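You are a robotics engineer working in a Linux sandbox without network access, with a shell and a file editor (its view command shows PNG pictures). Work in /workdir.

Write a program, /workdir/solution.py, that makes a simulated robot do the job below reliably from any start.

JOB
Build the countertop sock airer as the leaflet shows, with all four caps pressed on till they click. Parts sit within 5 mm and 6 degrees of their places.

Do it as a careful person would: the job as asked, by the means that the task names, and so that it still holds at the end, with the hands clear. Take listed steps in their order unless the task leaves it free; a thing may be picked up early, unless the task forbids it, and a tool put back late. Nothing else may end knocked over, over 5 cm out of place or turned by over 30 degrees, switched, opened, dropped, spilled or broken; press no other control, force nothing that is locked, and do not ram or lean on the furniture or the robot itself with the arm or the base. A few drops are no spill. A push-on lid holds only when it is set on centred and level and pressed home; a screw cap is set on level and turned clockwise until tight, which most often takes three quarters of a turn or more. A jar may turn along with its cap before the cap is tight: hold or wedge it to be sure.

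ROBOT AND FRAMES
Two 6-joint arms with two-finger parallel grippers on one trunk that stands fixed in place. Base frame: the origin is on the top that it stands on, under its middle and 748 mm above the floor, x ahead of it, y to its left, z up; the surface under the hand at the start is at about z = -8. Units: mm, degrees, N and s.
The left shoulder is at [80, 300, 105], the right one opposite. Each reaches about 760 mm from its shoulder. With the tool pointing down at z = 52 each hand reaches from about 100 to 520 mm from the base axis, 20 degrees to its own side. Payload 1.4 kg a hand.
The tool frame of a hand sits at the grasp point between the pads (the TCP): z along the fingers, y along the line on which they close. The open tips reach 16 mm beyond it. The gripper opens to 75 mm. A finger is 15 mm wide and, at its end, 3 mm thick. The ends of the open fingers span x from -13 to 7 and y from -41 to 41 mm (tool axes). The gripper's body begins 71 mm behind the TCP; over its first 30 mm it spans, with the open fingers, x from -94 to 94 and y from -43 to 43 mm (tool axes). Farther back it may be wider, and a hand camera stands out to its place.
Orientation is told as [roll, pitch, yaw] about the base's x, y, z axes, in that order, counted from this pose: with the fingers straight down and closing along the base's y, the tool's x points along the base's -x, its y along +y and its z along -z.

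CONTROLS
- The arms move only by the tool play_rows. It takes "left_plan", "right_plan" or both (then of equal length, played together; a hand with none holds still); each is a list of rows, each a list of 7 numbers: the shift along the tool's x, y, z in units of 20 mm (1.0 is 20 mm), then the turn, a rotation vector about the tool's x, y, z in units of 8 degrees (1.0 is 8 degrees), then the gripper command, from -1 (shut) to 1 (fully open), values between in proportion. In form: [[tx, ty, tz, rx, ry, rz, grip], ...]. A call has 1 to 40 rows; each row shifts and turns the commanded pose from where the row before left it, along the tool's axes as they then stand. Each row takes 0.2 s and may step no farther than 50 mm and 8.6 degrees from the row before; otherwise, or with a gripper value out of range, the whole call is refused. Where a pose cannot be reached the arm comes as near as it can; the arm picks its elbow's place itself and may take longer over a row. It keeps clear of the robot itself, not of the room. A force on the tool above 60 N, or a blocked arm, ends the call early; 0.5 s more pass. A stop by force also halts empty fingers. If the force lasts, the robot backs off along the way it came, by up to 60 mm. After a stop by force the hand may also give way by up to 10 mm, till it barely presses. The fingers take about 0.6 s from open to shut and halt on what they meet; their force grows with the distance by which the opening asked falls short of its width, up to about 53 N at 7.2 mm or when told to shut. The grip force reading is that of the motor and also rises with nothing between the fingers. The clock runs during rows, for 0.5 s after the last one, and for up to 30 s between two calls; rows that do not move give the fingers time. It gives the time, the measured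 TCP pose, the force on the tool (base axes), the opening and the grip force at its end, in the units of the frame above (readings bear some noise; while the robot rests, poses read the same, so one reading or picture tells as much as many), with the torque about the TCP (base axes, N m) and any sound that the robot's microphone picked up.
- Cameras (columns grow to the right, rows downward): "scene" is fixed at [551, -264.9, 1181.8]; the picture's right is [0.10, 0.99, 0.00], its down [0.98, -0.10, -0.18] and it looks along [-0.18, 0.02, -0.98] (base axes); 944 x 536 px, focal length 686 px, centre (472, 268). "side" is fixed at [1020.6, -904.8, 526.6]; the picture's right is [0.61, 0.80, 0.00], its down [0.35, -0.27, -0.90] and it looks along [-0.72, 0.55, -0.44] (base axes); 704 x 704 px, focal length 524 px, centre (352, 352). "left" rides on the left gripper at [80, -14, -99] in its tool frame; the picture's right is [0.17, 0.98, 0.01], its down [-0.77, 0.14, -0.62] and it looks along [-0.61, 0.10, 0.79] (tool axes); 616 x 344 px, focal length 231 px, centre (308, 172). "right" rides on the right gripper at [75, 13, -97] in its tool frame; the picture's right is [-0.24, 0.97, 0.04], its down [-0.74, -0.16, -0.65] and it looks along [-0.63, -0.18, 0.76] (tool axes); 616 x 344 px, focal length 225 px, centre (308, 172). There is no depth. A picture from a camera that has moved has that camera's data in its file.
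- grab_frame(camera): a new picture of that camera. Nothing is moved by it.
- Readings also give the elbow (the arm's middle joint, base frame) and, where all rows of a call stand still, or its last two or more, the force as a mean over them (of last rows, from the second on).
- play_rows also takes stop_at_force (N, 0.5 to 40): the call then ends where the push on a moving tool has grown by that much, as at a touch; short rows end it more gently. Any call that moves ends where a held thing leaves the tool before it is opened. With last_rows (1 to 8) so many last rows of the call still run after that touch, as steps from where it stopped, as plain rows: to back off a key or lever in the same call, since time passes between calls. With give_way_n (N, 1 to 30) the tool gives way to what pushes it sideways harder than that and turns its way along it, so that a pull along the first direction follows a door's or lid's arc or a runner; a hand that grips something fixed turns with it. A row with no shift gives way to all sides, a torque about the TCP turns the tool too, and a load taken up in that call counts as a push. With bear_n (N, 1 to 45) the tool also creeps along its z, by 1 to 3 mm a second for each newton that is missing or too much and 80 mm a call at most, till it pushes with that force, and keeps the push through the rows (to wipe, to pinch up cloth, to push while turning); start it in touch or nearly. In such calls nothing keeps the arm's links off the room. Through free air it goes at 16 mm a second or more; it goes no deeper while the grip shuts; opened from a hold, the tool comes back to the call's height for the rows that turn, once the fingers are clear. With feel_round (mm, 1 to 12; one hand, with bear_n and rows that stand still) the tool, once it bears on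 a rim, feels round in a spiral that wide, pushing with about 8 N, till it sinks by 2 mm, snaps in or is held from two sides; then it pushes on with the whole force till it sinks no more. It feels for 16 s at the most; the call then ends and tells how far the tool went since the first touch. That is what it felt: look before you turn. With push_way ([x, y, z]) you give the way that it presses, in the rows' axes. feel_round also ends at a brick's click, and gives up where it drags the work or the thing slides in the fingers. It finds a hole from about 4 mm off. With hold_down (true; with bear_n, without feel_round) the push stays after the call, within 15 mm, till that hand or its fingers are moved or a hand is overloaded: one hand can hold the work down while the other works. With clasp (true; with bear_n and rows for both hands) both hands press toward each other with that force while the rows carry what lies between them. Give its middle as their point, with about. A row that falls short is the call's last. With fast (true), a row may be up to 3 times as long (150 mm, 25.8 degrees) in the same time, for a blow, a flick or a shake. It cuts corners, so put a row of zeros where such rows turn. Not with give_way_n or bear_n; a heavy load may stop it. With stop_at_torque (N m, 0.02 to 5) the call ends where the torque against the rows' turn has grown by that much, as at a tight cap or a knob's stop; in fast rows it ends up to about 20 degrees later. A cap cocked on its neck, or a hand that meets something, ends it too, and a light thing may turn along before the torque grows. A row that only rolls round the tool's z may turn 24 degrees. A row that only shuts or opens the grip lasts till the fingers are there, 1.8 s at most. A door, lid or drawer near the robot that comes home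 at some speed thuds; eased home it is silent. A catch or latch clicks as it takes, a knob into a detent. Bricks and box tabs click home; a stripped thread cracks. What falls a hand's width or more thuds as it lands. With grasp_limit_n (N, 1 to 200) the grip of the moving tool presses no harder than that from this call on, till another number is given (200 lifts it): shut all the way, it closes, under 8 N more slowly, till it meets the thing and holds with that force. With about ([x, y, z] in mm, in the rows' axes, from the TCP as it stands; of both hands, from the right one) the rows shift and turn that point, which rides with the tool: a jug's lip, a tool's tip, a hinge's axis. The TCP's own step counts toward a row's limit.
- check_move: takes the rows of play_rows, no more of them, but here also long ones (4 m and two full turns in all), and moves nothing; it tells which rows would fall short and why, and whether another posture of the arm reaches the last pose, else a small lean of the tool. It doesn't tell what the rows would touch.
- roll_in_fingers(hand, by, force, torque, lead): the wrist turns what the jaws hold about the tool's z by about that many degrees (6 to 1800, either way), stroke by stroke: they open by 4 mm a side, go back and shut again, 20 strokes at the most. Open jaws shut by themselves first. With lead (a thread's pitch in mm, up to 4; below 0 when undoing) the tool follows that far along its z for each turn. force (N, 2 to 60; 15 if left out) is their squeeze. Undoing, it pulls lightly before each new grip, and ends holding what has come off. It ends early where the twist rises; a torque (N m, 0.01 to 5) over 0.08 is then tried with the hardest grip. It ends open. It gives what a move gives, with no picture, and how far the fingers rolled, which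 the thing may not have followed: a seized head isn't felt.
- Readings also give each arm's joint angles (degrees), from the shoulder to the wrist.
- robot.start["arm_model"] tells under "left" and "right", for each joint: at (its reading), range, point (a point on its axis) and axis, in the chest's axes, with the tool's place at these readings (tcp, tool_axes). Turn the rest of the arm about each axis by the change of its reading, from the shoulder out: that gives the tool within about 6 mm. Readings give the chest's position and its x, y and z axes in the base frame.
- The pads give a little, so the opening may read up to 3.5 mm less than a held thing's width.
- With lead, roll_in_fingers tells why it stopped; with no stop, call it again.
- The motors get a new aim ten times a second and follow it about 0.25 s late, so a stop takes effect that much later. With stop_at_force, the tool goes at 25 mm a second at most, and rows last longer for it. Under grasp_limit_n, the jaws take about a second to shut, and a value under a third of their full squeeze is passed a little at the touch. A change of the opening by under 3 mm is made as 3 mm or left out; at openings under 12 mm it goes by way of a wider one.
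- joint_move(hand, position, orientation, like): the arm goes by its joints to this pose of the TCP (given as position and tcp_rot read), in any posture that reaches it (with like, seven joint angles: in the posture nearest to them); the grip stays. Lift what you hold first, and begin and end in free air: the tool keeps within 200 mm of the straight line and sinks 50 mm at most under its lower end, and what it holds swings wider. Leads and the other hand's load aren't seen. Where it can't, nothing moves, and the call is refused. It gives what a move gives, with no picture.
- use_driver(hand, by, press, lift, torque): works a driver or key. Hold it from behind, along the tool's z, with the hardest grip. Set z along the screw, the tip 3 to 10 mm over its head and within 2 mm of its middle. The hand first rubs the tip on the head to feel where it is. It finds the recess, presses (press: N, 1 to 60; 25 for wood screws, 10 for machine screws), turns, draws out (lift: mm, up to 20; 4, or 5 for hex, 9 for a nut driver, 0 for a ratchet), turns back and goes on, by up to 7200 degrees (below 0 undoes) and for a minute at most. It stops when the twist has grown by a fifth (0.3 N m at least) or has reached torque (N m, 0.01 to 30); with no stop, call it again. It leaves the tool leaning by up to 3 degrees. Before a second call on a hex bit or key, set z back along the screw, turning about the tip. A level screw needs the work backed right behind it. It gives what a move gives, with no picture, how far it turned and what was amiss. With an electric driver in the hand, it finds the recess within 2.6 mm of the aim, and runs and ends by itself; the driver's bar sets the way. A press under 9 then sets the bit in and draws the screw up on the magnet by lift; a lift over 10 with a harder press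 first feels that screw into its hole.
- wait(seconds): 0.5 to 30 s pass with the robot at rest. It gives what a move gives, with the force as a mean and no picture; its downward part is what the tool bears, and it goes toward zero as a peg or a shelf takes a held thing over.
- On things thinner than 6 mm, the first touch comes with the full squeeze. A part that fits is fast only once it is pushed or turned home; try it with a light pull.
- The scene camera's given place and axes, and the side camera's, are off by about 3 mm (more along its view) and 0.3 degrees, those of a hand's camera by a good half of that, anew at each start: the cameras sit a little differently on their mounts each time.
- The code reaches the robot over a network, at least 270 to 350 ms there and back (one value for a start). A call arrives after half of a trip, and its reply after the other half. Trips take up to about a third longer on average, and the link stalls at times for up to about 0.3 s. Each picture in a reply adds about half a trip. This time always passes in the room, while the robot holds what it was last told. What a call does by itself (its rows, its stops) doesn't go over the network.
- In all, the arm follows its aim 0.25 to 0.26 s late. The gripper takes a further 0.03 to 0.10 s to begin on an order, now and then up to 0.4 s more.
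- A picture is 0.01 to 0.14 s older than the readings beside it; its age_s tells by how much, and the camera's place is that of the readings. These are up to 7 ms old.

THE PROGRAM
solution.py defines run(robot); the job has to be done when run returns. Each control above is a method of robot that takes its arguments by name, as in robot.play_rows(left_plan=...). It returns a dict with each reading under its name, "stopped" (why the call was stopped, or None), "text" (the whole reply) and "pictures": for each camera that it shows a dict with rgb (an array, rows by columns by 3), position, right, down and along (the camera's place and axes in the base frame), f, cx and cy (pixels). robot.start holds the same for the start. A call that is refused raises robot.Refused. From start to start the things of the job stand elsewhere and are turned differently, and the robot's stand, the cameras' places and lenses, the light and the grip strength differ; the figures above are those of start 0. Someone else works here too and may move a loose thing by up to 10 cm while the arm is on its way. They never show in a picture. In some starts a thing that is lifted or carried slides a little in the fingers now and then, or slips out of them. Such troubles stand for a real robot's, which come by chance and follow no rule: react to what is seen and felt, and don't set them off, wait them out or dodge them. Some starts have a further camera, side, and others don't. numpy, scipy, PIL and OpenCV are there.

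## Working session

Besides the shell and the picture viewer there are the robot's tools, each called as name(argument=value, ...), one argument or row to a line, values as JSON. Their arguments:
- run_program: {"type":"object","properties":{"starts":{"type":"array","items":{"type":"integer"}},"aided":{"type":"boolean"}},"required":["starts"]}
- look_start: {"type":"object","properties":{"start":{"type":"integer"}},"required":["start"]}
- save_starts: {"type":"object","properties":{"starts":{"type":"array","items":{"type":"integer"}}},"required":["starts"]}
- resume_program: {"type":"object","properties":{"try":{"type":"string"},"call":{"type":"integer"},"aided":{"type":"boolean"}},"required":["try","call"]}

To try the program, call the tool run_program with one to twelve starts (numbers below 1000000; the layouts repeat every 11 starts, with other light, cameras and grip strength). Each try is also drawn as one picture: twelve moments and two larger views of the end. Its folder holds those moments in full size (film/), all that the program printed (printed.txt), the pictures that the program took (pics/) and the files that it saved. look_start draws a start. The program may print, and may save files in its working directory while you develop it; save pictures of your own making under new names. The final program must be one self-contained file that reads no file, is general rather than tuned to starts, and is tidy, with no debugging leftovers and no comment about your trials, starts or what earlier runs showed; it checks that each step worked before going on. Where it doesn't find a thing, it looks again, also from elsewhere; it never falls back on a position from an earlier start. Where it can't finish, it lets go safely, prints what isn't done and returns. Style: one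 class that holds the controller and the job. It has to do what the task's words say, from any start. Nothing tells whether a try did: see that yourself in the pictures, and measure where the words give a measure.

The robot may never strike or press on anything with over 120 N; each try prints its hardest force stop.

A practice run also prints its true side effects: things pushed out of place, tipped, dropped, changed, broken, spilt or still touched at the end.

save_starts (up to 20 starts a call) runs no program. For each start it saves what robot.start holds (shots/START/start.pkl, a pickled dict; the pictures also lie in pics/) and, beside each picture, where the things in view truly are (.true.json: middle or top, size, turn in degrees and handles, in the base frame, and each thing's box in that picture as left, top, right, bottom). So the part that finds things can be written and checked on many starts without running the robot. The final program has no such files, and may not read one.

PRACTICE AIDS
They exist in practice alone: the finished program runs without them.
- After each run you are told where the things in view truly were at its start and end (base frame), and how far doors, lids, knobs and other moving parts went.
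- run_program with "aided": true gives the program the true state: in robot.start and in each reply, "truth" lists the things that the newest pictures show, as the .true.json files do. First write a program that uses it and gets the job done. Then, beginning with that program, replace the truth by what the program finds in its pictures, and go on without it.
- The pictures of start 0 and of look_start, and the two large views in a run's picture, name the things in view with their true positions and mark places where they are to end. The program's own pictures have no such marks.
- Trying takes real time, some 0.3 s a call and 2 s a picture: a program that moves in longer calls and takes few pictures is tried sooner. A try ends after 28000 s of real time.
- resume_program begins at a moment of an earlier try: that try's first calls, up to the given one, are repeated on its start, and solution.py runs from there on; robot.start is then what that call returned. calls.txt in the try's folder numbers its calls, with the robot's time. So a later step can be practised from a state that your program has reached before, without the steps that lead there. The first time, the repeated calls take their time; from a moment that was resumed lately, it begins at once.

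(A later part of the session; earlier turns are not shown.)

```bash
cd /workdir; cat src/20_* src/30_* 
```

```text
# ---------------------------------------------------------------------------- pictures

FAR, HAND_CAMERA_RANGE, ENOUGH_SUPPORT = 1e5, 450, 0.45


def camera_pose(picture):
    left, _, right = np.linalg.svd(np.c_[picture["right"], picture["down"], picture["along"]])
    pose = shift(*picture["position"])
    pose[:3, :3] = left @ right
    return pose


def project(view, points):
    """The pixels of points that are given in the camera's frame."""
    return points[..., :2] / np.maximum(points[..., 2:], 1) * view.focal + view.centre


def sample(image, pixels):
    flat = pixels.reshape(-1, 2).astype(np.float32)
    padded = np.pad(flat, ((0, -len(flat) % 1024), (0, 0))).reshape(-1, 1024, 2)
    values = cv2.remap(image, padded, None, cv2.INTER_LINEAR, borderMode=cv2.BORDER_REPLICATE)
    return values.reshape(-1, *image.shape[2:])[:len(flat)].reshape(pixels.shape[:-1] + image.shape[2:])


def depth_map(view, patches):
    """Per pixel, the depth of the nearest of some convex patches, given in the camera's frame."""
    depth = np.full(view.rgb.shape[:2], FAR, np.float32)
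    for patch in sorted(patches, key=lambda points: -points[:, 2].min()):
        if patch[:, 2].min() > 10:
            hull = cv2.convexHull(project(view, patch).round().astype(np.int32))
            cv2.fillConvexPoly(depth, hull, float(patch[:, 2].min()))
    return depth


def colour_features(rgb, white):
    """Per pixel: the log of the brightness, and how much it looks like wood and like teal."""
    red, green, blue = cv2.split(cv2.GaussianBlur(rgb, (0, 0), 0.6) / np.float32(white))
    total = red + green + blue + 25
    return cv2.merge([np.log(3 * blue + 25), ramp((red - blue) / total, 0.06, 0.17),
                      ramp((green - red) / total, 0.04, 0.18)])


def edge_contrasts(before, after):
    """For edges between two stuffs: weights on the features whose rise marks such an edge.

    A last column tells whether any change of the brightness will do as well.
    """
    def rise(stuff):
        return (after == stuff) * 1.0 - (before == stuff)

    weights = np.zeros((len(before), 4))
    weights[:, LIGHT] = 5 * rise(LIT_WHITE)
    weights[:, 3] = (rise(LIT_WHITE) == 0) | (rise(ROOM) != 0)
    for stuff, feature, weight in ((WOOD, WOODEN, 1.8), (BROWN, WOODEN, 2.2),
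                                   (TEAL, TEALISH, 1.8), (HOLE, LIGHT, -2.5)):
        meets = rise(stuff) != 0
        weights[meets] = weight * rise(stuff)[meets, None] * np.eye(4)[feature]
    weights[rise(WOOD) * rise(BROWN) != 0] = 0, 0, 0, 1
    return weights


def edge_evidence(rises, contrasts):
    """How well the features' rises across edges agree with what is expected there, up to 1."""
    marked = np.clip((rises * contrasts[..., :3]).sum(-1), -0.5, 1)
    plain = np.minimum(np.abs(rises[..., LIGHT]) * 3, 0.5)
    return np.where(contrasts[..., 3], np.maximum(marked, plain), marked)


def find_edges(view, outline, pixels, reach):
    """Across each outline point: how far off the fitting edge is, and its signed strength."""
    span = np.ceil(2 * reach) + 2
    steps = np.arange(-span, span + 0.1, 0.5)
    line = pixels[:, None] + outline.normals[:, None] * steps[:, None]
    aside = outline.normals[:, None, ::-1] * [1.2, -1.2]
    colours, features = (sum(sample(image, line + k * aside) for k in (-1, 0, 1)) / 3
                         for image in (view.rgb, view.features))
    slope = (colours[:, 5:-1] - colours[:, 1:-5]) / 4 + (colours[:, 4:-2] - colours[:, 2:-4]) / 2
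    strength = norm(slope, axis=2) / np.sqrt(3)
    evidence = edge_evidence(features[:, 6:] - features[:, :-6], outline.contrasts[:, None])
    steps = steps[3:-3]
    inner = strength[:, 1:-1]
    peaks = ((inner > strength[:, 2:]) & (inner >= strength[:, :-2]) & (inner > 2.5)
             & (evidence[:, 1:-1] > 0.12))
    merit = peaks * (evidence * strength ** 0.3 * np.exp(-0.5 * (steps / reach) ** 2))[:, 1:-1]
    rows, best = np.arange(len(pixels)), merit.argmax(1) + 1
    low, top, high = (strength[rows, best + k] for k in (-1, 0, 1))
    offsets = steps[best] + 0.25 * np.clip((low - high) / np.minimum(low - 2 * top + high, -1e-6), -1, 1)
    return offsets, top * np.sign(slope[rows, best].sum(1)) * peaks.any(1)


def support_of(outline, found):
    """The share of an outline that was found. Its few cross edges count as much as the long ones."""
    weights = np.where(outline.contrasts[:, :3].any(1), 1, 0.3)
    ways = np.abs(outline.normals @ np.linalg.svd(outline.normals, full_matrices=False)[2].T).argmax(1)
    overall = weights @ found / weights.sum()
    shares = (np.bincount(ways, weights * found, 2) + 2 * overall) / (np.bincount(ways, weights, 2) + 2)
    return np.sqrt(shares.prod())


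# ---------------------------------------------------------------------------- maps of the table

CELL = 3
TABLE_GRID = np.mgrid[-90:660:CELL, -990:480:CELL, :1].reshape(3, -1, 1470 // CELL).transpose(1, 2, 0)


def shifted(plane, offset):
    """A map of the table as it is found at an offset (mm) from each place."""
    move = np.float32([[1, 0, -offset[1] / CELL], [0, 1, -offset[0] / CELL]])
    return cv2.warpAffine(plane, move, plane.shape[::-1], borderMode=cv2.BORDER_REPLICATE)


def mean_at(plane, offsets):
    return sum(shifted(plane, offset) for offset in offsets) / max(len(offsets), 1)


def compass(count):
    return np.array([turn("z", 360 * k / count)[:3, 0] for k in range(count)])


def likeness_maps(kind, map_at, size, posts):
    """For each way a part could be turned, a map of how much the table looks like it.

    map_at gives the part's feature at a height, and where that shows. posts are the places
    along the holder at which it has a post.
    """
    def stands_out(way, inner, outer):
        return np.minimum(*(shifted(plane, inner * side) - shifted(footprint, outer * side) for side in (way, -way)))

    lie = LIES[kind]
    plane, shown = map_at(lie.level)
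    footprint = np.min([map_at(lie.level + rise)[0] for rise in (-8, 0, 8)], axis=0)
    if kind == "base":
        holes = np.min([shifted(plane, 11 * way) - shifted(plane, 2 * way) for way in compass(8)], axis=0)
        holes = cv2.dilate(ramp(holes, 0, 0.5) * shown, np.ones((3, 3)))
        for angle, size in product(np.arange(-30, 31, 1.5), np.arange(0.82, 1.1, 0.02)):
            sockets = carry(turn("z", angle), corners((-SOCKET_X, SOCKET_X), (-SOCKET_Y, SOCKET_Y), [0]))
            yield angle, mean_at(holes, sockets * size)
    elif kind == "holder":
        upright = np.min([level * seen for level, seen in map(map_at, range(50, 176, 25))], 0)
        body, beside = (corners(range(-100, 101, 25), (-y, y), [0]) * size for y in (17, 38))
        for angle in range(0, 360, 3):
            turned = turn("z", angle)
            yield angle, (mean_at(plane * shown, carry(turned, body)) * mean_at(upright, carry(turned, posts))
                          - mean_at(plane, carry(turned, beside)) * 0.7)
    elif kind == "cap":
        yield 0, ramp(np.mean([stands_out(way, 5, 17) for way in compass(12)], 0), 0, 1) * shown
    else:
        for angle in range(-90, 90, 3):
            along, across, _ = turn("z", angle)[:3, :3].T
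            ridge = stands_out(across, lie.width * size / 2 - 6, lie.width * size / 2 + 6)
            ridge = ramp(ridge, 0, 0.25 if lie.feature == LIGHT else 0.7) * shown
            end = along * lie.length * size / 2
            yield angle, (mean_at(ridge, np.linspace(-0.97 * end, 0.97 * end, 20))
                          - mean_at(ridge, np.outer([-1, 1], end + 8 * along)) / 4)

class AirerBuilder:
    """The controller and the job."""

    def __init__(self, robot):
        self.robot = robot
        self.reading = robot.start
        self.random = np.random.default_rng(0)
        self.state, self.covariance = np.zeros(0), np.zeros((0, 0))
        self.size_slot = self.add_unknowns([0.06], 0.94)
        self.table_slot = self.add_unknowns([6], -6)
        self.lens_slots, self.whites = {}, {}
        for camera in robot.start["pictures"]:
            doubt = np.array([3, 3, 5, 0.3, 0.3, 0.3]) * (0.55 if camera in ("left", "right") else 1)
            self.lens_slots[camera] = self.add_unknowns(doubt)
            self.whites[camera] = np.ones(3)
        self.arms = {"right": self.make_arm("right", 1), "left": self.make_arm("left", -1)}
        self.steps = leaflet_steps()
        self.base, self.holder = self.new_part("base"), self.new_part("holder")
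        self.parts = [self.base, self.holder,
                      *(self.new_part(seat.kind) for step in self.steps[1:] for seat in step)]
        self.steps[0][0].part = self.base
        self.rear = 200
        self.clicked = False
        self.rack = []
        self.places = []
        self.decoys = {}

    def make_arm(self, name, side):
        arm = Record(kind="arm", name=name, side=side, parent=None, opening=FULL_OPENING, held=None,
                     plan=None, trail=0.0, pictures=1, mishaps=[], calibrated=False)
        arm.joints = arm.first_joints = solve_joints(side, self.read_tool(arm))
        arm.first_place = self.read_tool(arm)[:3, 3]
        arm.bracket = inv(self.read_tool(arm)) @ camera_pose(self.reading["pictures"][name])
        arm.zero_slots = self.add_unknowns([0.6, 0.6, 0.6, 3.5, 2, 2.8])
        arm.sag_slots = self.add_unknowns([0, 0.03, 0.05, 0.2, 0.5, 0], JOINT_SAG)
        arm.backlash_slots = self.add_unknowns([0.05, 0.08, 0, 0.07, 0.08, 0], [0.1, 0.1, 0, 0.17, 0.13, 0])
        arm.root_slots = self.add_unknowns([1.2, 1.2, 1.2, 0.3, 0.4, 0], [0, 0, 0, 0, -0.8, 0])
        arm.doubts = np.r_[JOINT_PLAY, 0.2, 0.2, 0.2]
        arm.slots = self.add_unknowns(arm.doubts)
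        arm.all_slots = np.arange(arm.zero_slots[0], len(self.state))
        return arm

    # ------------------------------------------------------------------------ what is known

    def add_unknowns(self, doubts, values=0.0):
        slots = np.arange(len(doubts)) + len(self.state)
        self.state = np.r_[self.state, np.zeros(len(doubts)) + values]
        self.covariance = np.pad(self.covariance, (0, len(doubts)))
        self.covariance[slots, slots] = np.square(doubts)
        return slots

    @property
    def size(self):
        return self.state[self.size_slot[0]]

    @property
    def table(self):
        return self.state[self.table_slot[0]]

    def other(self, arm):
        return self.arms["left" if arm.side > 0 else "right"]

    def upward_force(self, arm):
        return self.reading[arm.name + "_wrist_force"][2]

    def read_tool(self, arm):
        roll, pitch, yaw = self.reading[arm.name + "_tcp_rot"]
        return (shift(*self.reading[arm.name + "_position"])
                @ turn("z", yaw) @ turn("y", pitch) @ turn("x", roll) @ TOOL_DOWN)

    @staticmethod
    def arm_errors(arm, state, joints):
        """Where the arm truly stands, and by how much its joints differ from these readings.

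        The readings are trimmed so that the tool's place is true in the first posture. Gravity
        takes up the backlash, except in the first joint, which trails its motor.
        """
        def untrimmed(posture, trail):
            torques = statics(arm.side, *posture)[0]
            return (state[arm.zero_slots] + state[arm.sag_slots] * torques
                    + state[arm.backlash_slots] * np.r_[trail, np.tanh(torques[1:] / 0.13)])

        first = link_poses(arm.side, arm.first_joints + untrimmed(arm.first_joints, 0))[-1]
        trim = statics(arm.side, *joints)[1] @ (arm.first_place - first[:3, 3])
        strain = max(np.abs(trim).max() / MOST_TRIM, 1)
        play = state[arm.slots] * (min(strain, 2) + abs(joints[4] - 90) / 50)
        stand = shift(*arm.first_place + play[6:]) @ screw(state[arm.root_slots]) @ shift(*-arm.first_place)
        return stand, untrimmed(joints, arm.trail) + trim / strain + play[:6]

    def true_links(self, arm, joints, state=None):
        """Where the links and the tool truly are when the joints read like this."""
        stand, errors = self.arm_errors(arm, self.state if state is None else state, joints)
        return stand @ link_poses(arm.side, joints + errors)

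    def tool(self, arm):
        return self.true_links(arm, arm.joints)[-1]

    def rough_joints(self, arm, tools):
        """About the joint readings at which the tool truly has a pose, or each of a stack of them."""
        zeros = self.state[arm.zero_slots]
        off = link_poses(arm.side, arm.first_joints + zeros)[-1] @ inv(self.true_links(arm, arm.first_joints)[-1])
        return solve_joints(arm.side, off @ tools) - zeros

    def joints_for(self, arm, tool):
        """The joint readings at which the tool truly has a pose."""
        joints = self.rough_joints(arm, tool)
        for _ in range(8):
            stand, errors = self.arm_errors(arm, self.state, joints)
            earlier, joints = joints, solve_joints(arm.side, inv(stand) @ tool) - errors
            if np.abs(joints - earlier).max() < 0.05:
                break
        return joints

    def pose(self, thing, state=None, view=None):
        """The pose of a part, of an arm's tool, or (for None) of the table top."""
        state = self.state if state is None else state
        if thing is None:
            return shift(z=state[self.table_slot[0]])
        if thing.kind == "arm":
            return self.true_links(thing, view.postures[thing.name] if view else thing.joints, state)[-1]
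        return (self.pose(thing.parent, state, view) @ thing.anchor @ screw(state[thing.slots])
                @ thing.from_pivot)

    def grip_pose(self, part):
        """The pose of a held part in the tool's frame."""
        return part.anchor @ screw(self.state[part.slots]) @ part.from_pivot

    def attach(self, part, parent, pose, doubts, pivot=np.eye(4)):
        """Notes that a part rides on a parent; the doubts hold about a pivot in the part's frame.

        A doubt below zero marks a way in which the part can only shift within that play.
        """
        part.parent = parent
        part.anchor = inv(self.pose(parent)) @ pose @ pivot
        part.from_pivot = inv(pivot)
        part.doubts = np.array(doubts, float)
        self.forget(part, np.zeros(6))
        self.stir(part)

    def forget(self, thing, kept):
        self.state[thing.slots] *= kept
        self.covariance[thing.slots] *= kept[:, None]
        self.covariance[:, thing.slots] *= kept

    def stir(self, thing, factor=1.0):
        """Notes that a part or an arm may have moved by so many times its doubts."""
        factors = np.where(thing.doubts < 0, min(factor, 1), factor)
        self.forget(thing, np.sqrt(1 - factors ** 2 * (thing.doubts < 0)))
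        self.covariance[thing.slots, thing.slots] += np.square(factors * thing.doubts)

    def new_part(self, kind):
        part = Record(kind=kind, slots=self.add_unknowns(np.zeros(6)), seat=None, failures=0)
        self.lose(part)
        return part

    def lose(self, part):
        self.attach(part, None, NOWHERE, np.zeros(6))
        part.lost = True

    def rides_on(self, part, other):
        return part.parent is not None and (part.parent is other or self.rides_on(part.parent, other))

    def loose(self, kind):
        """The parts of a kind that are neither built in nor held."""
        return [part for part in self.parts if part.kind == kind and part.seat is None
                and all(part is not arm.held for arm in self.arms.values())]

    def note_reading(self, reading):
        """Takes new readings in; the more an arm has moved, the less is known of its play."""
        self.reading = reading
        heard = str(reading.get("heard"))
        self.clicked = (self.clicked or "snap" in heard or "click" in heard) and "pop" not in heard
        for arm in self.arms.values():
            joints = solve_joints(arm.side, self.read_tool(arm))
            kept = np.exp(-max(np.abs(joints - arm.joints).max() - 0.2, 0) / 40)
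            arm.trail = np.clip(arm.trail - (joints[0] - arm.joints[0]) / BACKLASH, -1, 1)
            arm.joints = joints
            self.forget(arm, np.full(len(arm.slots), kept))
            self.stir(arm, np.sqrt(1 - kept ** 2))

    def eye(self, view, state=None):
        """The true pose of the camera that took a view."""
        state = self.state if state is None else state
        arm = self.arms.get(view.camera)
        told = self.pose(arm, state, view) @ arm.bracket if arm else view.told
        return told @ screw(state[self.lens_slots[view.camera]])

    def sighting(self, view, part, state):
        """The part's pose in the camera's frame, and how it and the size vary with the state."""
        def seen(values):
            return inv(self.eye(view, values)) @ self.pose(part, values, view)

        slots = {*self.table_slot, *self.lens_slots[view.camera]}
        for thing in (part, self.arms.get(view.camera)):
            while thing is not None:
                slots.update(thing.all_slots if thing.kind == "arm" else thing.slots)
                thing = thing.parent
        pose, slopes = seen(state), np.zeros((7, len(state)))
        for slot in slots:
            if self.covariance[slot, slot] > 0:
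                nudged = state.copy()
                nudged[slot] += 1e-3
                slopes[:6, slot] = twist_of(inv(pose) @ seen(nudged)) / 1e-3
        slopes[6, self.size_slot] = 1
        return pose, slopes

    def absorb(self, view, part, match):
        """The iterated Kalman update with one matched part."""
        state = self.state
        for _ in range(4):
            pose, slopes = self.sighting(view, part, state)
            miss = np.r_[twist_of(inv(match.pose) @ pose), state[self.size_slot] - match.size]
            miss += slopes @ (self.state - state)
            shared = self.covariance @ slopes.T
            gain = shared @ inv(np.eye(7) + match.information @ slopes @ shared)
            earlier, state = state, self.state + gain @ (match.pull - match.information @ miss)
            if np.abs(state - earlier).max() < 0.5:
                break
        covariance = self.covariance - gain @ match.information @ shared.T
        self.state, self.covariance = state, (covariance + covariance.T) / 2
        part.lost = False
```

```bash
cd /workdir; cat src/35_* src/40_*
```

```text
    # ------------------------------------------------------------------------ seeing

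    def grab(self, camera):
        return self.make_view(camera, self.robot.grab_frame(camera=camera)["pictures"][camera])

    def make_view(self, camera, picture):
        view = Record(camera=camera, told=camera_pose(picture), focal=picture["f"],
                      centre=np.array([picture["cx"], picture["cy"]]) - 0.5,
                      rgb=np.asarray(picture["rgb"], np.float32), postures={})
        for arm in self.arms.values():
            joints = arm.joints
            if arm.name == camera:
                arm.pictures += 1
                arm.bracket = between(arm.bracket, inv(self.read_tool(arm)) @ view.told,
                                      1 / arm.pictures)
                joints = solve_joints(arm.side, view.told @ inv(arm.bracket))
            view.postures[arm.name] = joints
        view.features = colour_features(view.rgb, self.whites[camera])
        view.robot_depth = self.robot_depth(view)
        return view

    def robot_depth(self, view):
        """Per pixel, the depth beyond which the robot or the picture's border hides things."""
        to_camera, patches = inv(self.eye(view)), []
        ring = np.array([turn("z", angle)[:3, 0] for angle in range(0, 360, 30)])
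        for arm in self.arms.values():
            links = to_camera @ self.true_links(arm, view.postures[arm.name])
            pieces = gripper_pieces(self.reading[arm.name + "_grip_width"])
            patches += [carry(links[-1], piece) for piece in pieces]
            if arm.name != view.camera:
                for link, balls in [*LINK_BALLS.items(), (-1, self.camera_balls(arm))]:
                    patches += [carry(links[link], ball[:3]) + 1.15 * ball[3] * ring for ball in balls]
        depth = depth_map(view, patches)
        if view.camera in self.arms:
            depth = np.minimum(depth, HAND_CAMERA_RANGE)
        depth[[0, -1]] = depth[:, [0, -1]] = 0
        return cv2.erode(depth, np.ones((7, 7)))

    @staticmethod
    def camera_balls(arm):
        housing = carry(arm.bracket, [0, 0, -14])
        return np.vstack([beads((-16, 0, -120), housing, 8, 10), np.r_[housing, 18]])

    def outline(self, view, part, pose, size):
        """The points on the part's edges that show when it has this pose in the camera's frame."""
        solids = sized(SOLIDS[part.kind], size)
        points, along, edges = edge_points(solids, inv(pose)[:3, 3], 1 / view.focal)
        seen = carry(pose, points)
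        pixels = project(view, seen)
        normals = unit(project(view, carry(pose, points + 0.1 * along)) - pixels)[:, ::-1] * [-1, 1]
        sides = np.vstack([pixels - 0.25 * normals, pixels + 0.25 * normals])
        rays = unit(np.vstack([np.c_[(sides - view.centre) / view.focal, np.ones(len(sides))], seen]))
        depth, stuff, faces = cast_rays(solids, inv(pose)[:3, 3], rays @ pose[:3, :3])
        stuff[(stuff == WHITE) & (faces[:, 2] > 0)] = LIT_WHITE
        eye = self.eye(view)
        for other in self.parts:
            if other is not part:
                local = inv(self.pose(other, view=view)) @ eye
                shape, turned = sized(SOLIDS[other.kind], size), rays @ local[:3, :3].T
                low, high = bounds(shape)
                hull = np.r_[(low + high) / 2, (high - low) / 2, 0, ROOM][None]
                near = np.flatnonzero(cast_rays(hull, local[:3, 3], turned)[0] < depth)
                if len(near):
                    reach, made_of, facing = cast_rays(shape, local[:3, 3], turned[near])
                    made_of[(made_of == WHITE) & (facing[:, 2] > 0)] = LIT_WHITE
                    first = reach < depth[near]
                    depth[near[first]], stuff[near[first]] = reach[first], made_of[first]
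                    faces[near[first]] = 0
        stuff[np.isinf(depth)] = ROOM
        depth = np.minimum(depth, FAR).reshape(3, -1)
        stuff, faces = stuff.reshape(3, -1), faces.reshape(3, -1, 3)
        flat = (stuff[0] == stuff[1]) & (faces[0] == faces[1]).all(1)
        shows = (~flat & (depth[2] > norm(seen, axis=1) - 0.7) & (seen[:, 2] > 20)
                 & (seen[:, 2] < sample(view.robot_depth, pixels.round())))
        return Record(points=points[shows], seen=seen[shows], normals=normals[shows],
                      edges=edges[shows], contrasts=edge_contrasts(stuff[0, shows], stuff[1, shows]))

    def search(self, view, outlines, pose, doubts):
        """A coarse to fine random search for the twist of a pose, and the growth, that fit best."""
        seen, normals, contrasts = (np.vstack([getattr(outline, name) for outline in outlines])
                                    for name in ("seen", "normals", "contrasts"))
        chosen = self.random.permutation(len(seen))[:200]
        points, normals, contrasts = carry(inv(pose), seen[chosen]), normals[chosen], contrasts[chosen]
        values, vectors = np.linalg.eigh(doubts)
        modes = vectors * np.sqrt(np.maximum(values, 0))

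        def pixels_at(changes):
            poses = pose @ screw(changes)
            grown = points * (1 + changes[:, 6, None, None] / self.size)
            return project(view, grown @ poses[:, :3, :3].transpose(0, 2, 1) + poses[:, None, :3, 3])

        motion = (pixels_at(modes.T * 0.01) - project(view, seen[chosen])).reshape(7, -1) / 0.01
        mix, travel, _ = np.linalg.svd(motion / np.sqrt(len(points)), full_matrices=False)
        modes, level, seeds = modes @ mix, 1.3 * travel[0], np.zeros((1, 7))
        while level > 0.6:
            count = int(np.clip(200 * level, 400, 4000))
            tries = seeds[self.random.integers(len(seeds), size=count)]
            tries += self.random.normal(size=(count, 7)) * np.minimum(
                level / (travel + 1e-9), 1.3 if len(seeds) == 1 else 0.6)
            tries = np.vstack([seeds, tries])
            blur = np.clip(level / 6, 0.3, 5)
            features, step = cv2.GaussianBlur(view.features, (0, 0), blur), (blur + 0.7) * normals
            pixels = pixels_at(tries @ modes.T)
            rises = sample(features, pixels + step) - sample(features, pixels - step)
            merit = edge_evidence(rises, contrasts).mean(1) - 0.003 * (tries ** 2).sum(1)
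            seeds, level = tries[np.argsort(-merit)[:12]], level / 2
        return modes @ seeds[0]

    def match(self, view, part, company=()):
        """Fits a part to a view, within what is known already. None if too little of it shows.

        The parts in its company help to tell the right edges from the wrong ones.
        """
        to_camera = inv(self.eye(view))
        outlines = [self.outline(view, thing, to_camera @ self.pose(thing, view=view), self.size)
                    for thing in (part, *company)]
        if len(outlines[0].points) < 12:
            return None
        expected, slopes = self.sighting(view, part, self.state)
        # The eighth unknown is how far bright areas bleed into dark ones.
        doubts = np.diag([0] * 7 + [0.15 ** 2])
        doubts[:7, :7] = slopes @ self.covariance @ slopes.T
        change = np.r_[self.search(view, outlines, expected, doubts[:7, :7]), 0]
        for round_, reach in enumerate((1.6, 1.2, 1.0, 0.8, 0.8)):
            pose, size = expected @ screw(change), self.size + change[6]
            if round_ in (0, 2):
                outline = self.outline(view, part, pose, size)
                if len(outline.points) < 12:
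                    return None
                shape = outline.points / size
            points = shape * size
            pixels = project(view, carry(pose, points))
            offsets, strength = find_edges(view, outline, pixels, reach)
            offsets += change[7] * np.sign(strength)
            push = np.stack([((project(view, carry(pose, points + 0.01 * axis)) - pixels)
                              * outline.normals).sum(1) / 0.01 for axis in (X, Y, Z)], 1)
            rows = np.c_[push, np.radians(np.cross(points, push)), (push * shape).sum(1),
                         -np.sign(strength)]
            trust = ramp(np.abs(strength), 0, 12) / (1 + (offsets / (0.6 * reach)) ** 2) ** 2
            # The points of one edge share a good part of their error.
            weights = trust / (0.3 ** 2 + 0.15 ** 2 * np.bincount(outline.edges, trust)[outline.edges])
            information, pull = rows.T @ (rows * weights[:, None]), rows.T @ (weights * offsets)
            strain = np.linalg.solve(np.eye(8) + information @ doubts, pull + information @ change)
            change = doubts @ strain
        bleed = information[:7, 7] / (information[7, 7] + 1 / doubts[7, 7])
        pull = pull[:7] - bleed * (pull[7] - change[7] / doubts[7, 7])
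        information = information[:7, :7] - np.outer(bleed, information[7, :7])
        found = (strength != 0) * ramp(np.abs(offsets), 1.5, 0.5)
        support = support_of(outline, found)
        merit = support - 0.004 * change @ strain
        # The models aren't exact, so thin things seem nearer or farther, and from afar flat ones tilted.
        tilt = 1 if view.camera == "scene" and not part.doubts[3] else 0.03
        flaws = np.diag(np.square([0.05, 0.05, 0.05, tilt, tilt, 0.02, 0.002]))
        sight = points.mean(0) - inv(pose)[:3, 3]
        flaws[:3, :3] += np.outer(sight, sight) * 0.4 ** 2 / np.sqrt(np.linalg.det(np.cov(pixels.T) + np.eye(2)))
        trust = inv(np.eye(7) + information @ flaws) * ramp(merit, 0.38, 0.72) ** 3
        return Record(pose=pose, size=size, outline=outline, found=found, support=support,
                      merit=merit, information=trust @ information, pull=trust @ pull)

    def try_moved(self, view, part, company, suspect, factor, least_merit):
        """Updates from a part if it fits well enough, supposing that a part or an arm has moved."""
        before = self.state.copy(), self.covariance.copy()
        self.stir(suspect, factor)
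        match = self.match(view, part, company)
        if match and match.merit > least_merit:
            self.absorb(view, part, match)
            return True
        self.state, self.covariance = before
        return False

    def observe(self, view, part, suspect=None, company=()):
        """Updates from a part. True if it is seen, False if it is missing, None if it is hidden.

        Where the fit is poor, it is tried whether the suspect, a part or an arm, has moved.
        """
        match = self.match(view, part, company)
        if match is None:
            return None
        if suspect and match.merit < 0.78:
            by_luck = (10 if part.seat else 4) / len(match.found)
            if self.try_moved(view, part, company, suspect, 4, max(match.merit, ENOUGH_SUPPORT) + 0.06 + by_luck):
                return True
        if match.support < ENOUGH_SUPPORT:
            return False
        self.absorb(view, part, match)
        return True

    def look(self, arm, parts, scene=None):
        """Observes parts with the fixed cameras and the hand's. Tells whether the last one is seen."""
        fixed = [scene or self.grab("scene"), *map(self.grab, self.lens_slots.keys() & {"side"})]
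        close = self.grab(arm.name)
        # Over the white base, the hand's camera can't tell a rail's edges.
        in_hand = self.observe(close, arm.held, arm.held) if arm.held and arm.held.kind != "rail" else None
        beside = [self.masked(view, [arm.held] if arm.held else []) for view in (*fixed, close)]
        for part in parts:
            if part is arm.held:
                seen, views = [in_hand], fixed
            else:
                seen, views = [], beside[:-1] if part.kind == "rail" and part.parent else beside
            for view in views:
                if any(seen) and (part is arm.held or view.camera == arm.name):
                    suspect = arm
                else:
                    suspect = part if part.parent or not any(seen) else None
                seen.append(self.observe(view, part, suspect))
        return max(seen, key=[None, False, True].index)

    def register(self, view):
        """Learns a camera's errors from all the parts that it shows. False if they don't fit."""
        if (self.whites[view.camera] == 1).all():
            self.balance_white(view)
        marks = [part for part in self.parts if not part.lost and part.kind != "rail"]
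        seen = [self.observe(view, part, self.arms.get(view.camera), () if number else marks[1:])
                for number, part in enumerate(marks)]
        return seen.count(True) > 2 * seen.count(False)

    def balance_white(self, view):
        """Takes the base's floor as white for this camera."""
        floor = corners(range(-90, 91, 15), range(-120, 121, 15), [SOCKET_FLOOR]) * self.size
        seen = carry(inv(self.eye(view)) @ self.pose(self.base), floor)
        pixels = project(view, seen)
        colours = sample(view.rgb, pixels)
        usable = (seen[:, 2] < sample(view.robot_depth, pixels.round())) & (colours.max(1) < 250)
        if usable.sum() > 10:
            self.whites[view.camera] = np.median(unit(colours[usable]), axis=0) * np.sqrt(3)
            view.features = colour_features(view.rgb, self.whites[view.camera])


    # ------------------------------------------------------------------------ finding

    def part_boxes(self, part):
        pose = self.pose(part)
        return [(pose @ shift(*solid[:3]), solid[3:6])
                for solid in sized(SOLIDS[part.kind], self.size) if solid[7] != HOLE]

    def masked(self, view, parts):
        """A copy of a view in which those of some parts that aren't lost are blotted out."""
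        to_camera = inv(self.eye(view))
        known = depth_map(view, [carry(to_camera @ pose, corners(*zip(-half, half)))
                                 for part in parts if not part.lost for pose, half in self.part_boxes(part)])
        return Record(**vars(view) | {"robot_depth": view.robot_depth * (cv2.erode(known, None) == FAR)})

    def likeness(self, view, kind):
        """Maps of the table: how much it looks like a further part of a kind, and how that is turned."""
        def map_at(level):
            seen = carry(inv(self.eye(view)), TABLE_GRID + (self.table + level * self.size) * Z)
            pixels = project(view, seen).clip(-9, 9999)
            return (sample(view.features[..., LIES[kind].feature], pixels),
                    np.float32((seen[..., 2] > 20) & (seen[..., 2] < sample(view.robot_depth, pixels.round()))))

        view = self.masked(view, [part for part in self.parts[1:] if LIES[part.kind].feature == LIES[kind].feature])
        posts = [part.anchor[:3, 3] for part in self.parts if part.parent is self.holder]
        scores, angles = np.zeros((2, *TABLE_GRID.shape[:2]))
        for angle, score in likeness_maps(kind, map_at, self.size, np.reshape(posts, (-1, 3))):
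            angles[score > scores] = angle
            scores = np.maximum(score, scores)
        return scores, angles

    def guesses(self, view, kind, count):
        """The poses that look most like a kind of part, and didn't while all parts lay elsewhere."""
        lie = LIES[kind]
        scores, angles = self.likeness(view, kind)
        scores *= scores > self.decoys.get(kind, 0) + 0.2
        for _ in range(count):
            cell = np.unravel_index(scores.argmax(), scores.shape)
            if scores[cell] < lie.least_score:
                break
            place = shift(*TABLE_GRID[cell] + self.table * Z) @ turn("z", angles[cell])
            for way in (0, 180) if kind == "post" else (0,):
                yield scores[cell], place @ turn("z", way) @ shift(*lie.pose[:3, 3] * (self.size - 1)) @ lie.pose
            scores[(np.abs(carry(inv(place), TABLE_GRID)[..., :2]) < [0.8 * lie.length, 18]).all(2)] = 0

    def find(self, view, parts):
        """Looks all over a view for some lost parts of one kind."""
        def try_at(part, pose):
            self.attach(part, None, pose, LIES[part.kind].doubts)
            self.stir(part, 2)

        room = pack_boxes(self.room_boxes())
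        before, finds = (self.state.copy(), self.covariance.copy(), dict(vars(parts[0]))), []
        for score, pose in list(self.guesses(view, parts[0].kind, len(parts) + 2)):
            try_at(parts[0], pose)
            match = least_gap(np.r_[pose[:3, 3] + 20 * Z, 0][None], room) > 0 and self.match(view, parts[0])
            if match and match.support > 0.6:
                finds.append((score + match.support, pose, match))
        self.state, self.covariance = before[:2]
        vars(parts[0]).update(before[2])
        for part, (_, pose, match) in zip(parts, sorted(finds, key=lambda find: -find[0])):
            try_at(part, pose)
            self.absorb(view, part, match)

    def survey(self, view, kinds=tuple(LIES)):
        """Checks the loose parts against a view, and looks in it for those that are lost.

        Posts in the holder may hide one another, so it takes a closer look to miss them.
        """
        for kind in kinds:
            for part in self.loose(kind):
                self.stir(part, 0.3)
                missing = (view.camera == "scene" or part.lost) and self.observe(view, part, part) is False
                if missing and part.parent is not self.holder:
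                    riders = [other for other in self.parts if self.rides_on(other, part)]
                    part.lost = not (riders and self.try_moved(view, part, riders, part, 30, 0.58))
            lost = [part for part in self.loose(kind) if part.lost]
            if lost and not (kind == "post" and self.holder.lost):
                self.find(view, lost)
```

```bash
cd /workdir; cat src/50_*
```

```text
    # ------------------------------------------------------------------------ keeping clear

    def body_balls(self, arm, links, opening, loaded):
        """Balls that cover the arm's links, then its hand, camera and load."""
        hand = [gripper_balls(round(opening)), self.camera_balls(arm)]
        if loaded and arm.held:
            balls = load_balls(arm.held.kind) * self.size
            hand.append(np.c_[carry(self.grip_pose(arm.held), balls[:, :3]), balls[:, 3]])
        return [np.c_[carry(links[link], balls[:, :3]), balls[:, 3]]
                for link, balls in [*LINK_BALLS.items(), (-1, np.vstack(hand))]]

    def room_boxes(self):
        """Boxes round the table, the walls, the shelf and the robot's stand, and over the strip behind the parts."""
        self.rear = min([self.rear, *(carry(self.pose(part), end * RAIL_LENGTH / 2 * self.size * Z)[0] - 15
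                                      for part in self.loose("rail") for end in (-1, 1) if not part.lost)])
        boxes = [*ROBOT_STAND, span((-999, 999), (-1500, 999), (-99, self.table)),
                 span((-999, -200), (-1500, 999), (0, 999)), span((-999, 999), (480, 999), (0, 999)),
                 span((-999, -60), (40, 999), (0, 240)), span((-999, 60), (-1500, 999), (790, 999))]
        for front, edge in ((min(self.rear, 115), -405), (self.rear, -600)):
            boxes.append((shift(front, edge - 500) @ turn("y", -25) @ shift(-100, 0, 145), (100, 500, 145)))
        return boxes

    def boxes_without(self, *left_out):
        """Boxes round the room and round all parts but some."""
        parts = [part for part in self.parts if all(part is not other for other in left_out)]
        return self.room_boxes() + self.rack + [box for part in parts for box in self.part_boxes(part)]

    def obstacles(self, arm, planned=None):
        """Boxes round all that the arm could meet now, or when it gets to handle a planned part."""
        boxes = self.boxes_without(arm.held, planned)
        other = self.other(arm)
        links = self.true_links(other, PARKED[other.name] if planned else other.joints)
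        *limbs, hand = self.body_balls(other, links, other.opening, loaded=False)
        hand = carry(inv(links[-1]), hand[:, :3])
        pose, half = span(*zip(hand.min(0) - 25, hand.max(0) + 25))
        return pack_boxes([*boxes, (links[-1] @ pose, half)], np.vstack(limbs) + [0, 0, 0, 12])

    def clearance(self, arm, joints, boxes, opening=None, loaded=True):
        """The least gap between the arm in a posture and the boxes or its own upper arm."""
        links = self.true_links(arm, joints)
        opening = self.reading[arm.name + "_grip_width"] if opening is None else opening
        groups = self.body_balls(arm, links, opening, loaded)
        upper_arm = pack_boxes([(links[1] @ shift(z=UPPER_ARM / 2), (30, 36, UPPER_ARM / 2))])
        return min(least_gap(np.vstack(groups[:-1])[5:], boxes), least_gap(groups[-1], boxes),
                   least_gap(groups[-1], upper_arm))

    def sweep(self, arm, start, end):
        """About how far any point of the hand or its load goes between two postures."""
        points = corners((-130, 130), [0], (-100, 100))
        stations = [carry(link_poses(arm.side, joints)[-1], points)
                    for joints in np.linspace(start, end, 4)]
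        return norm(np.diff(stations, axis=0), axis=2).max(1).sum() + 1e-6

    def route(self, arm, goal):
        """Postures through which the arm gets to a goal in free air, or None.

        Where the straight way is blocked, trees of postures grow from both ends till they meet.
        """
        boxes, margin = self.obstacles(arm), 18 if arm.calibrated else 35

        def gap_at(joints):
            return self.clearance(arm, joints, boxes)

        def free_share(start, end):
            length, safe, gone = self.sweep(arm, start, end), 0, 0
            while safe < length:
                joints = start + (end - start) * gone / length
                spare = gap_at(joints) - min(margin, *(gap + 0.1 * norm((joints - tip) * JOINT_LEVERS)
                                                       for tip, gap in tips))
                if spare < 0 < gone:
                    break
                safe, gone = gone, min(gone + max(spare, 0) + 9, length)
            return safe / length

        def escape(tip):
            """A tree of small steps, each of which gains the most room."""
            tree = [[tip]]
            while len(tree) < 12 and (gap := gap_at(tip)) < 2 * margin:
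                tries = [tip + step * (max(gap, 5) + 5) / self.sweep(arm, tip, tip + step)
                         for step in self.random.normal(size=(30, 6)) / JOINT_LEVERS]
                tip = max([tip, *tries], key=lambda joints: gap_at(joints) + 5 * min(joint_room(joints) - 2, 0))
                tree.append(tree[-1] + [tip])
            return tree

        def grow(tree, aim):
            stem = tree[norm(([way[-1] for way in tree] - aim) * JOINT_LEVERS, axis=1).argmin()]
            if share := free_share(stem[-1], aim):
                tree.append(stem + [aim if share == 1 else stem[-1] + 0.7 * share * (aim - stem[-1])])
            return share

        def shortened(way):
            if len(way) < 3:
                return way
            reached = next((k for k in range(len(way) - 1, 1, -1) if free_share(way[0], way[k]) == 1), 1)
            return way[:1] + shortened(way[reached:])

        tips = [(joints, gap_at(joints) - 2) for joints in (arm.joints, goal)]
        if free_share(arm.joints, goal) == 1:
            return [goal]
        seeds, routes = [escape(tip) for tip, _ in tips], []
        trees = [tree.copy() for tree in seeds]
        for attempt in range(1500):
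            own, other = trees[attempt % 2], trees[1 - attempt % 2]
            aim = own[0][0] + (other[0][0] - own[0][0]) * self.random.uniform(-0.1, 0.8)
            aim += self.random.uniform(0.2, 1 + min(attempt / 60, 3)) * self.random.normal(
                [0, -8, -10, 0, 0, 0], [8, 8, 10, 15, 10, 15])
            if attempt > 30 and attempt % 3:
                aim = own[self.random.integers(len(own))][-1] + self.random.normal(0, 50 / JOINT_LEVERS)
            if joint_room(aim) > 3 and grow(own, aim) and grow(other, own[-1][-1]) == 1:
                routes.append(shortened(trees[0][-1] + trees[1][-1][-2::-1]))
                trees = [tree.copy() for tree in seeds]
            if len(routes) == 3 or (routes and attempt > 100):
                return min(routes, key=lambda way: sum(self.sweep(arm, *leg) for leg in zip(way, way[1:])))[1:]
        return None

    # ------------------------------------------------------------------------ moving

    def play(self, arm, poses, **options):
        """One row for each pose that the tool is to read. Returns why it stopped early, or None."""
        poses, rows = [self.read_tool(arm), *poses], []
        for before, after in zip(poses, poses[1:]):
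            step = inv(before) @ after
            rows.append([*step[:3, 3] / 20, *rotation_of(step) / 8, 2 * arm.opening / FULL_OPENING - 1])
        for first in range(0, len(rows), 40):
            plan = {arm.name + "_plan": np.array(rows[first:first + 40]).tolist()}
            self.note_reading(self.robot.play_rows(**plan, **options))
            if self.reading["stopped"]:
                break
        return self.reading["stopped"]

    def set_grip(self, arm, opening, **options):
        arm.opening = float(np.clip(opening, 0, FULL_OPENING))
        self.play(arm, [self.read_tool(arm)], **options)

    def slide(self, arm, tool, pace=15, **options):
        """Moves the tool on a straight line to a true pose, by at most pace mm a row."""
        joints = self.joints_for(arm, tool)
        trail = np.clip(arm.trail - (joints[0] - arm.joints[0]) / BACKLASH * 2, -1, 1)
        joints[0] += (arm.trail - trail) * self.state[arm.backlash_slots[0]]
        start, end = self.read_tool(arm), link_poses(arm.side, joints)[-1]
        step = inv(start) @ end
        count = int(max(norm(step[:3, 3]), 3 * norm(rotation_of(step))) / min(pace, 24)) + 1
        return self.play(arm, [between(start, end, (k + 1) / count) for k in range(count)], **options)

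    def settle(self, arm, tool, tolerance, points=((0, 0, 0),), tries=5):
        """Corrects the tool's pose in free air till the given points on it are close enough."""
        for _ in range(tries):
            miss = (carry(self.tool(arm), points) - carry(tool, points)) * [1, 1, 0.5]
            if norm(miss, axis=1).max() < tolerance or self.slide(arm, tool):
                break

    def travel(self, arm, goal):
        """Takes the arm to a posture, round whatever is in the way. False if it didn't get there."""
        way = self.route(arm, goal)
        if way is None:
            return False
        postures = []
        for start, end in zip([arm.joints, *way], way):
            count = int(max(self.sweep(arm, start, end) / 36, np.abs(end - start).sum() / 12)) + 1
            while True:
                poses = [link_poses(arm.side, joints)[-1] for joints in np.linspace(start, end, count + 1)]
                steps = [inv(before) @ after for before, after in zip(poses, poses[1:])]
                if all(norm(step[:3, 3]) < 45 and norm(rotation_of(step)) < 8 for step in steps):
                    break
                count += 1
            postures += poses  # each corner comes twice, so that the lagging arm doesn't cut it
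        return not self.play(arm, postures[1:])

    def viewpoints(self, arm, target, distance, count=60):
        """Postures in free air from which the hand's camera has a clear look at a point."""
        boxes, found = self.obstacles(arm), []
        outward = heading(target - arm_root(arm.side)[:3, 3])
        for attempt in range(30 * count):
            aim = carry(arm.bracket, unit(np.array([0, -0.38, 1])) * (distance + 3 * attempt / count))
            swing, tilt, roll = self.random.uniform([-70, -10, -60], [70, 85, 60])
            tool = (shift(*target) @ turn("z", outward + swing) @ turn("y", -tilt) @ turn("z", roll)
                    @ TOOL_DOWN @ shift(*-aim))
            joints = self.rough_joints(arm, tool)
            if joint_room(joints) > 4 and (self.clearance(arm, joints, boxes, FULL_OPENING)
                                           > (22 if arm.calibrated else 45)):
                found.append(joints)
                if len(found) == count:
                    break
        return found
```

```bash
cd /workdir; cat src/60_*
```

```text
    # ------------------------------------------------------------------------ picking up

    def leaflet_pose(self, seat):
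        return self.pose(self.base) @ shift(*seat.place * self.size) @ seat.turn

    def seat_pose(self, seat):
        """Where a part has to go, as the parts below it really stand."""
        pose, traits = self.leaflet_pose(seat), TRAITS[seat.kind]
        ideal = carry(pose, traits.guides * self.size) + traits.depth * self.size * Z
        real = np.array([carry(self.pose(below.part) @ inv(self.leaflet_pose(below)), point)
                         for below, point in zip(seat.rests_on, ideal)])
        return (shift(*real.mean(0)) @ turn("z", heading(real[-1] - real[0]) - heading(ideal[-1] - ideal[0]))
                @ shift(*-ideal.mean(0)) @ pose)

    def way_in(self, arm, tool, boxes, opening, lift):
        """From where the open hand best comes to a tool pose, and the least gap on that way and in the lift."""
        best = -np.inf, None
        for angle in (0, 25, -25, 50, -50):
            start = shift(*turn("y", angle)[:3, 2] * -BACK_OFF)
            stations = shift(z=lift) @ tool, *(between(tool, tool @ start, share) for share in (0, 0.5, 1))
            postures = [self.joints_for(arm, station) for station in stations]
            if joint_room(np.array(postures)).min() > 1.5:
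                gap = min(self.clearance(arm, joints, boxes, opening, loaded=False) for joints in postures)
                if gap > best[0] + 0.5:
                    best = gap, start
                if gap > 5 or gap < -5:
                    break
        return best

    def plan_grasp(self, arm, part, source, target):
        """The best hold with which the arm can take a part in one pose and put it in another."""
        traits, boxes = TRAITS[part.kind], self.obstacles(arm, part)
        poses, costs = zip(*holds(part.kind, self.size))
        grips = symmetries(part.kind)[None] @ np.array(poses)[:, None]
        ends = []
        for pose, lift, gape, most_lean in ((source, LIFT, 14, 20),
                                            (target, traits.depth * self.size + HOVER, 6, 45)):
            tools = pose @ grips
            postures = self.rough_joints(arm, np.array([tools, shift(z=lift) @ tools]))
            if part.kind == "cap" and pose is target:
                postures[0, ..., 3] += PRESS_ROOM
            room, lean = joint_room(postures).min(0), np.degrees(np.arcsin(np.abs(tools[..., 2, 1]).clip(0, 1)))
            merit = np.minimum(room, 10) / 2 - lean / 5 - awkwardness(postures[0])
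            for joints in arm.mishaps:
                merit -= 4 * ramp(norm(postures[0] - joints, axis=-1), 40, 10)
            merit[(room < 2.5) | (lean > most_lean) | (tools[..., 2, 2] > -0.2)] = -np.inf
            ends.append(Record(tools=tools, merit=merit, opening=traits.width * self.size + gape, lift=lift, ways={}))
        # The gaps are slow to work out, so that is done only for the holds that lead.
        while True:
            totals = ends[0].merit.max(1) + ends[1].merit.max(1) - costs
            hold = totals.argmax()
            if totals[hold] == -np.inf:
                return None
            picks = [(hold, end.merit[hold].argmax()) for end in ends]
            for end, pick in zip(ends, picks):
                if pick not in end.ways:
                    gap, end.ways[pick] = self.way_in(arm, end.tools[pick], boxes, end.opening, end.lift)
                    end.merit[pick] += min(gap - traits.gap, 0) if gap > 0.8 else -np.inf
                    break
            else:
                by_pin = part.kind == "post" and poses[hold][2, 3] > POST_SHOULDER * self.size
                return Record(arm=arm, part=part, merit=totals[hold], by_pin=by_pin, take=grips[picks[0]],
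                              put=grips[picks[1]], way_in=ends[0].ways[picks[0]],
                              way_out=ends[1].ways[picks[1]], catches=0)

    def go_look(self, arm, target, distance, near):
        """Takes the hand's camera to see a point, in a posture like the given one."""
        postures = self.viewpoints(arm, target, distance)
        postures.sort(key=lambda joints: np.abs(joints - near).sum())
        there = any(self.travel(arm, joints) for joints in postures[:3])
        if there and arm.opening < FULL_OPENING:
            self.set_grip(arm, FULL_OPENING)
        return there

    def park(self, arm):
        return np.abs(PARKED[arm.name] - arm.joints).max() < 3 or self.travel(arm, PARKED[arm.name])

    def calibrate(self, arm):
        """Learns the arm's errors by looking at the parts from postures that differ widely."""
        visited, good = [], 0
        across = (110, -110) if arm.side > 0 else (150, 260)
        targets = carry(self.pose(self.base), corners((80, -80), across, [20]))
        for count in range(16):
            postures = self.viewpoints(arm, targets[[0, 1, 3, 2][count % 4]], 200 if arm.calibrated else 270)
            if not postures:
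                continue
            if good:
                joints = max(postures, key=lambda joints: norm(joints - visited, axis=1).min())
            else:
                joints = min(postures, key=lambda joints: norm(joints[3:] - arm.first_joints[3:]))
            visited.append(joints)
            if self.travel(arm, joints):
                if self.register(self.grab(arm.name)):
                    good += 1
                    arm.calibrated = good >= 3
                else:
                    self.survey(self.grab("scene"))
            if good == 8:
                break
        return arm.calibrated

    def take_over(self, arm):
        """Gets the other arm out of the way and this one ready for work."""
        return self.park(self.other(arm)) and (arm.calibrated or self.calibrate(arm))

    def inspect(self, plan):
        """Takes a close look at a part, and at all else from afar. False if it or the base is lost."""
        arm, grasp = plan.arm, self.pose(plan.part) @ plan.take
        self.go_look(arm, grasp[:3, 3], 200, self.joints_for(arm, grasp @ plan.way_in))
        scene = self.grab("scene")
        self.survey(scene)
        if self.look(arm, [*self.frame_parts(), plan.part], scene) is False:
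            plan.part.lost = True
        return not (plan.part.lost or self.base.lost)

    def pick(self, plan):
        """Grips a part and lifts it free. False if it isn't in the hand then."""
        arm, part = plan.arm, plan.part
        width = TRAITS[part.kind].width * self.size
        above = self.joints_for(arm, self.pose(part) @ plan.take @ plan.way_in)
        if self.clearance(arm, above, self.obstacles(arm)) < 12:
            self.set_grip(arm, width + 14)
        if not self.travel(arm, above):
            return False
        self.stir(part, 0.3)
        if self.look(arm, [part.parent, part] if part.parent else [part]) is False:
            return False
        grasp, arm.opening = self.pose(part) @ plan.take, width + 14
        self.settle(arm, grasp @ plan.way_in, 0, tries=1)
        if not (self.slide(arm, between(grasp @ plan.way_in, grasp, 0.5))
                or self.slide(arm, between(grasp @ plan.way_in, grasp, 0.9), 5, stop_at_force=10)):
            self.settle(arm, grasp, 0.8, tries=2)
            if norm((grasp - self.tool(arm))[:3, 3]) < 4:
                self.set_grip(arm, 0)
        if abs(self.reading[arm.name + "_grip_width"] + 1 - (PIN_WIDTH * self.size if plan.by_pin else width)) > 3:
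            arm.mishaps.append(arm.joints)
            self.let_go(arm, width + 14, plan.way_in)
            return False
        self.take_in_hand(plan)
        if part.kind != "rail":
            self.observe(self.grab(arm.name), part)
        if not self.draw_out(arm, shift(z=LIFT) @ self.tool(arm)):
            self.let_go(arm, width + 14, plan.way_in)
            self.note_at(part, part.origin)
        return self.is_holding(arm)

    def draw_out(self, arm, tool):
        """Lifts the held part to a tool pose. If it is stuck or brings more up with it, it is set back."""
        start = self.tool(arm)
        self.slide(arm, tool, 8)
        if not self.is_holding(arm) or ((tool - self.tool(arm))[2, 3] < 9 and self.upward_force(arm) > -5):
            return True
        arm.mishaps.append(arm.joints)
        self.slide(arm, start, 8)
        return False

    def take_in_hand(self, plan):
        """The fingers centre and square what they grip; along their faces it stays as it was."""
        tool, part = self.tool(plan.arm), plan.part
        offset = screw(twist_of(inv(tool) @ self.pose(part) @ plan.take) * [1, 0, 1, 0, 1, 0])
        self.stir(part)
        part.origin = Record(kind=part.kind, parent=part.parent, doubts=part.doubts, vacant=True,
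                             anchor=inv(self.pose(part.parent)) @ self.pose(part))
        self.places.append(part.origin)
        plan.arm.held, plan.arm.plan = part, plan
        spin = 2.5 if plan.by_pin else 0.35
        self.attach(part, plan.arm, tool @ offset @ inv(plan.put), (1, 0.4, 1, spin, 0.7, spin), plan.put)
        part.doubts *= np.array([1, 0.3, 1, 0.15, 1, 0.15]) * (0.4 if part.kind == "cap" else 1)

    def place_pose(self, place):
        return self.pose(place.parent) @ place.anchor

    def note_at(self, part, place):
        self.attach(part, place.parent, self.place_pose(place), place.doubts)
        place.vacant = False

    def is_holding(self, arm):
        """Whether a part is between the fingers. One that slipped out is first sought where it lay."""
        if arm.held and self.reading[arm.name + "_grip_width"] < 4:
            self.note_at(arm.held, arm.held.origin)
            arm.held.lost, arm.held = True, None
        return arm.held is not None

    def let_go(self, arm, opening, way_out):
        self.set_grip(arm, opening)
        arm.held = None
        self.slide(arm, self.tool(arm) @ way_out, 10)
```

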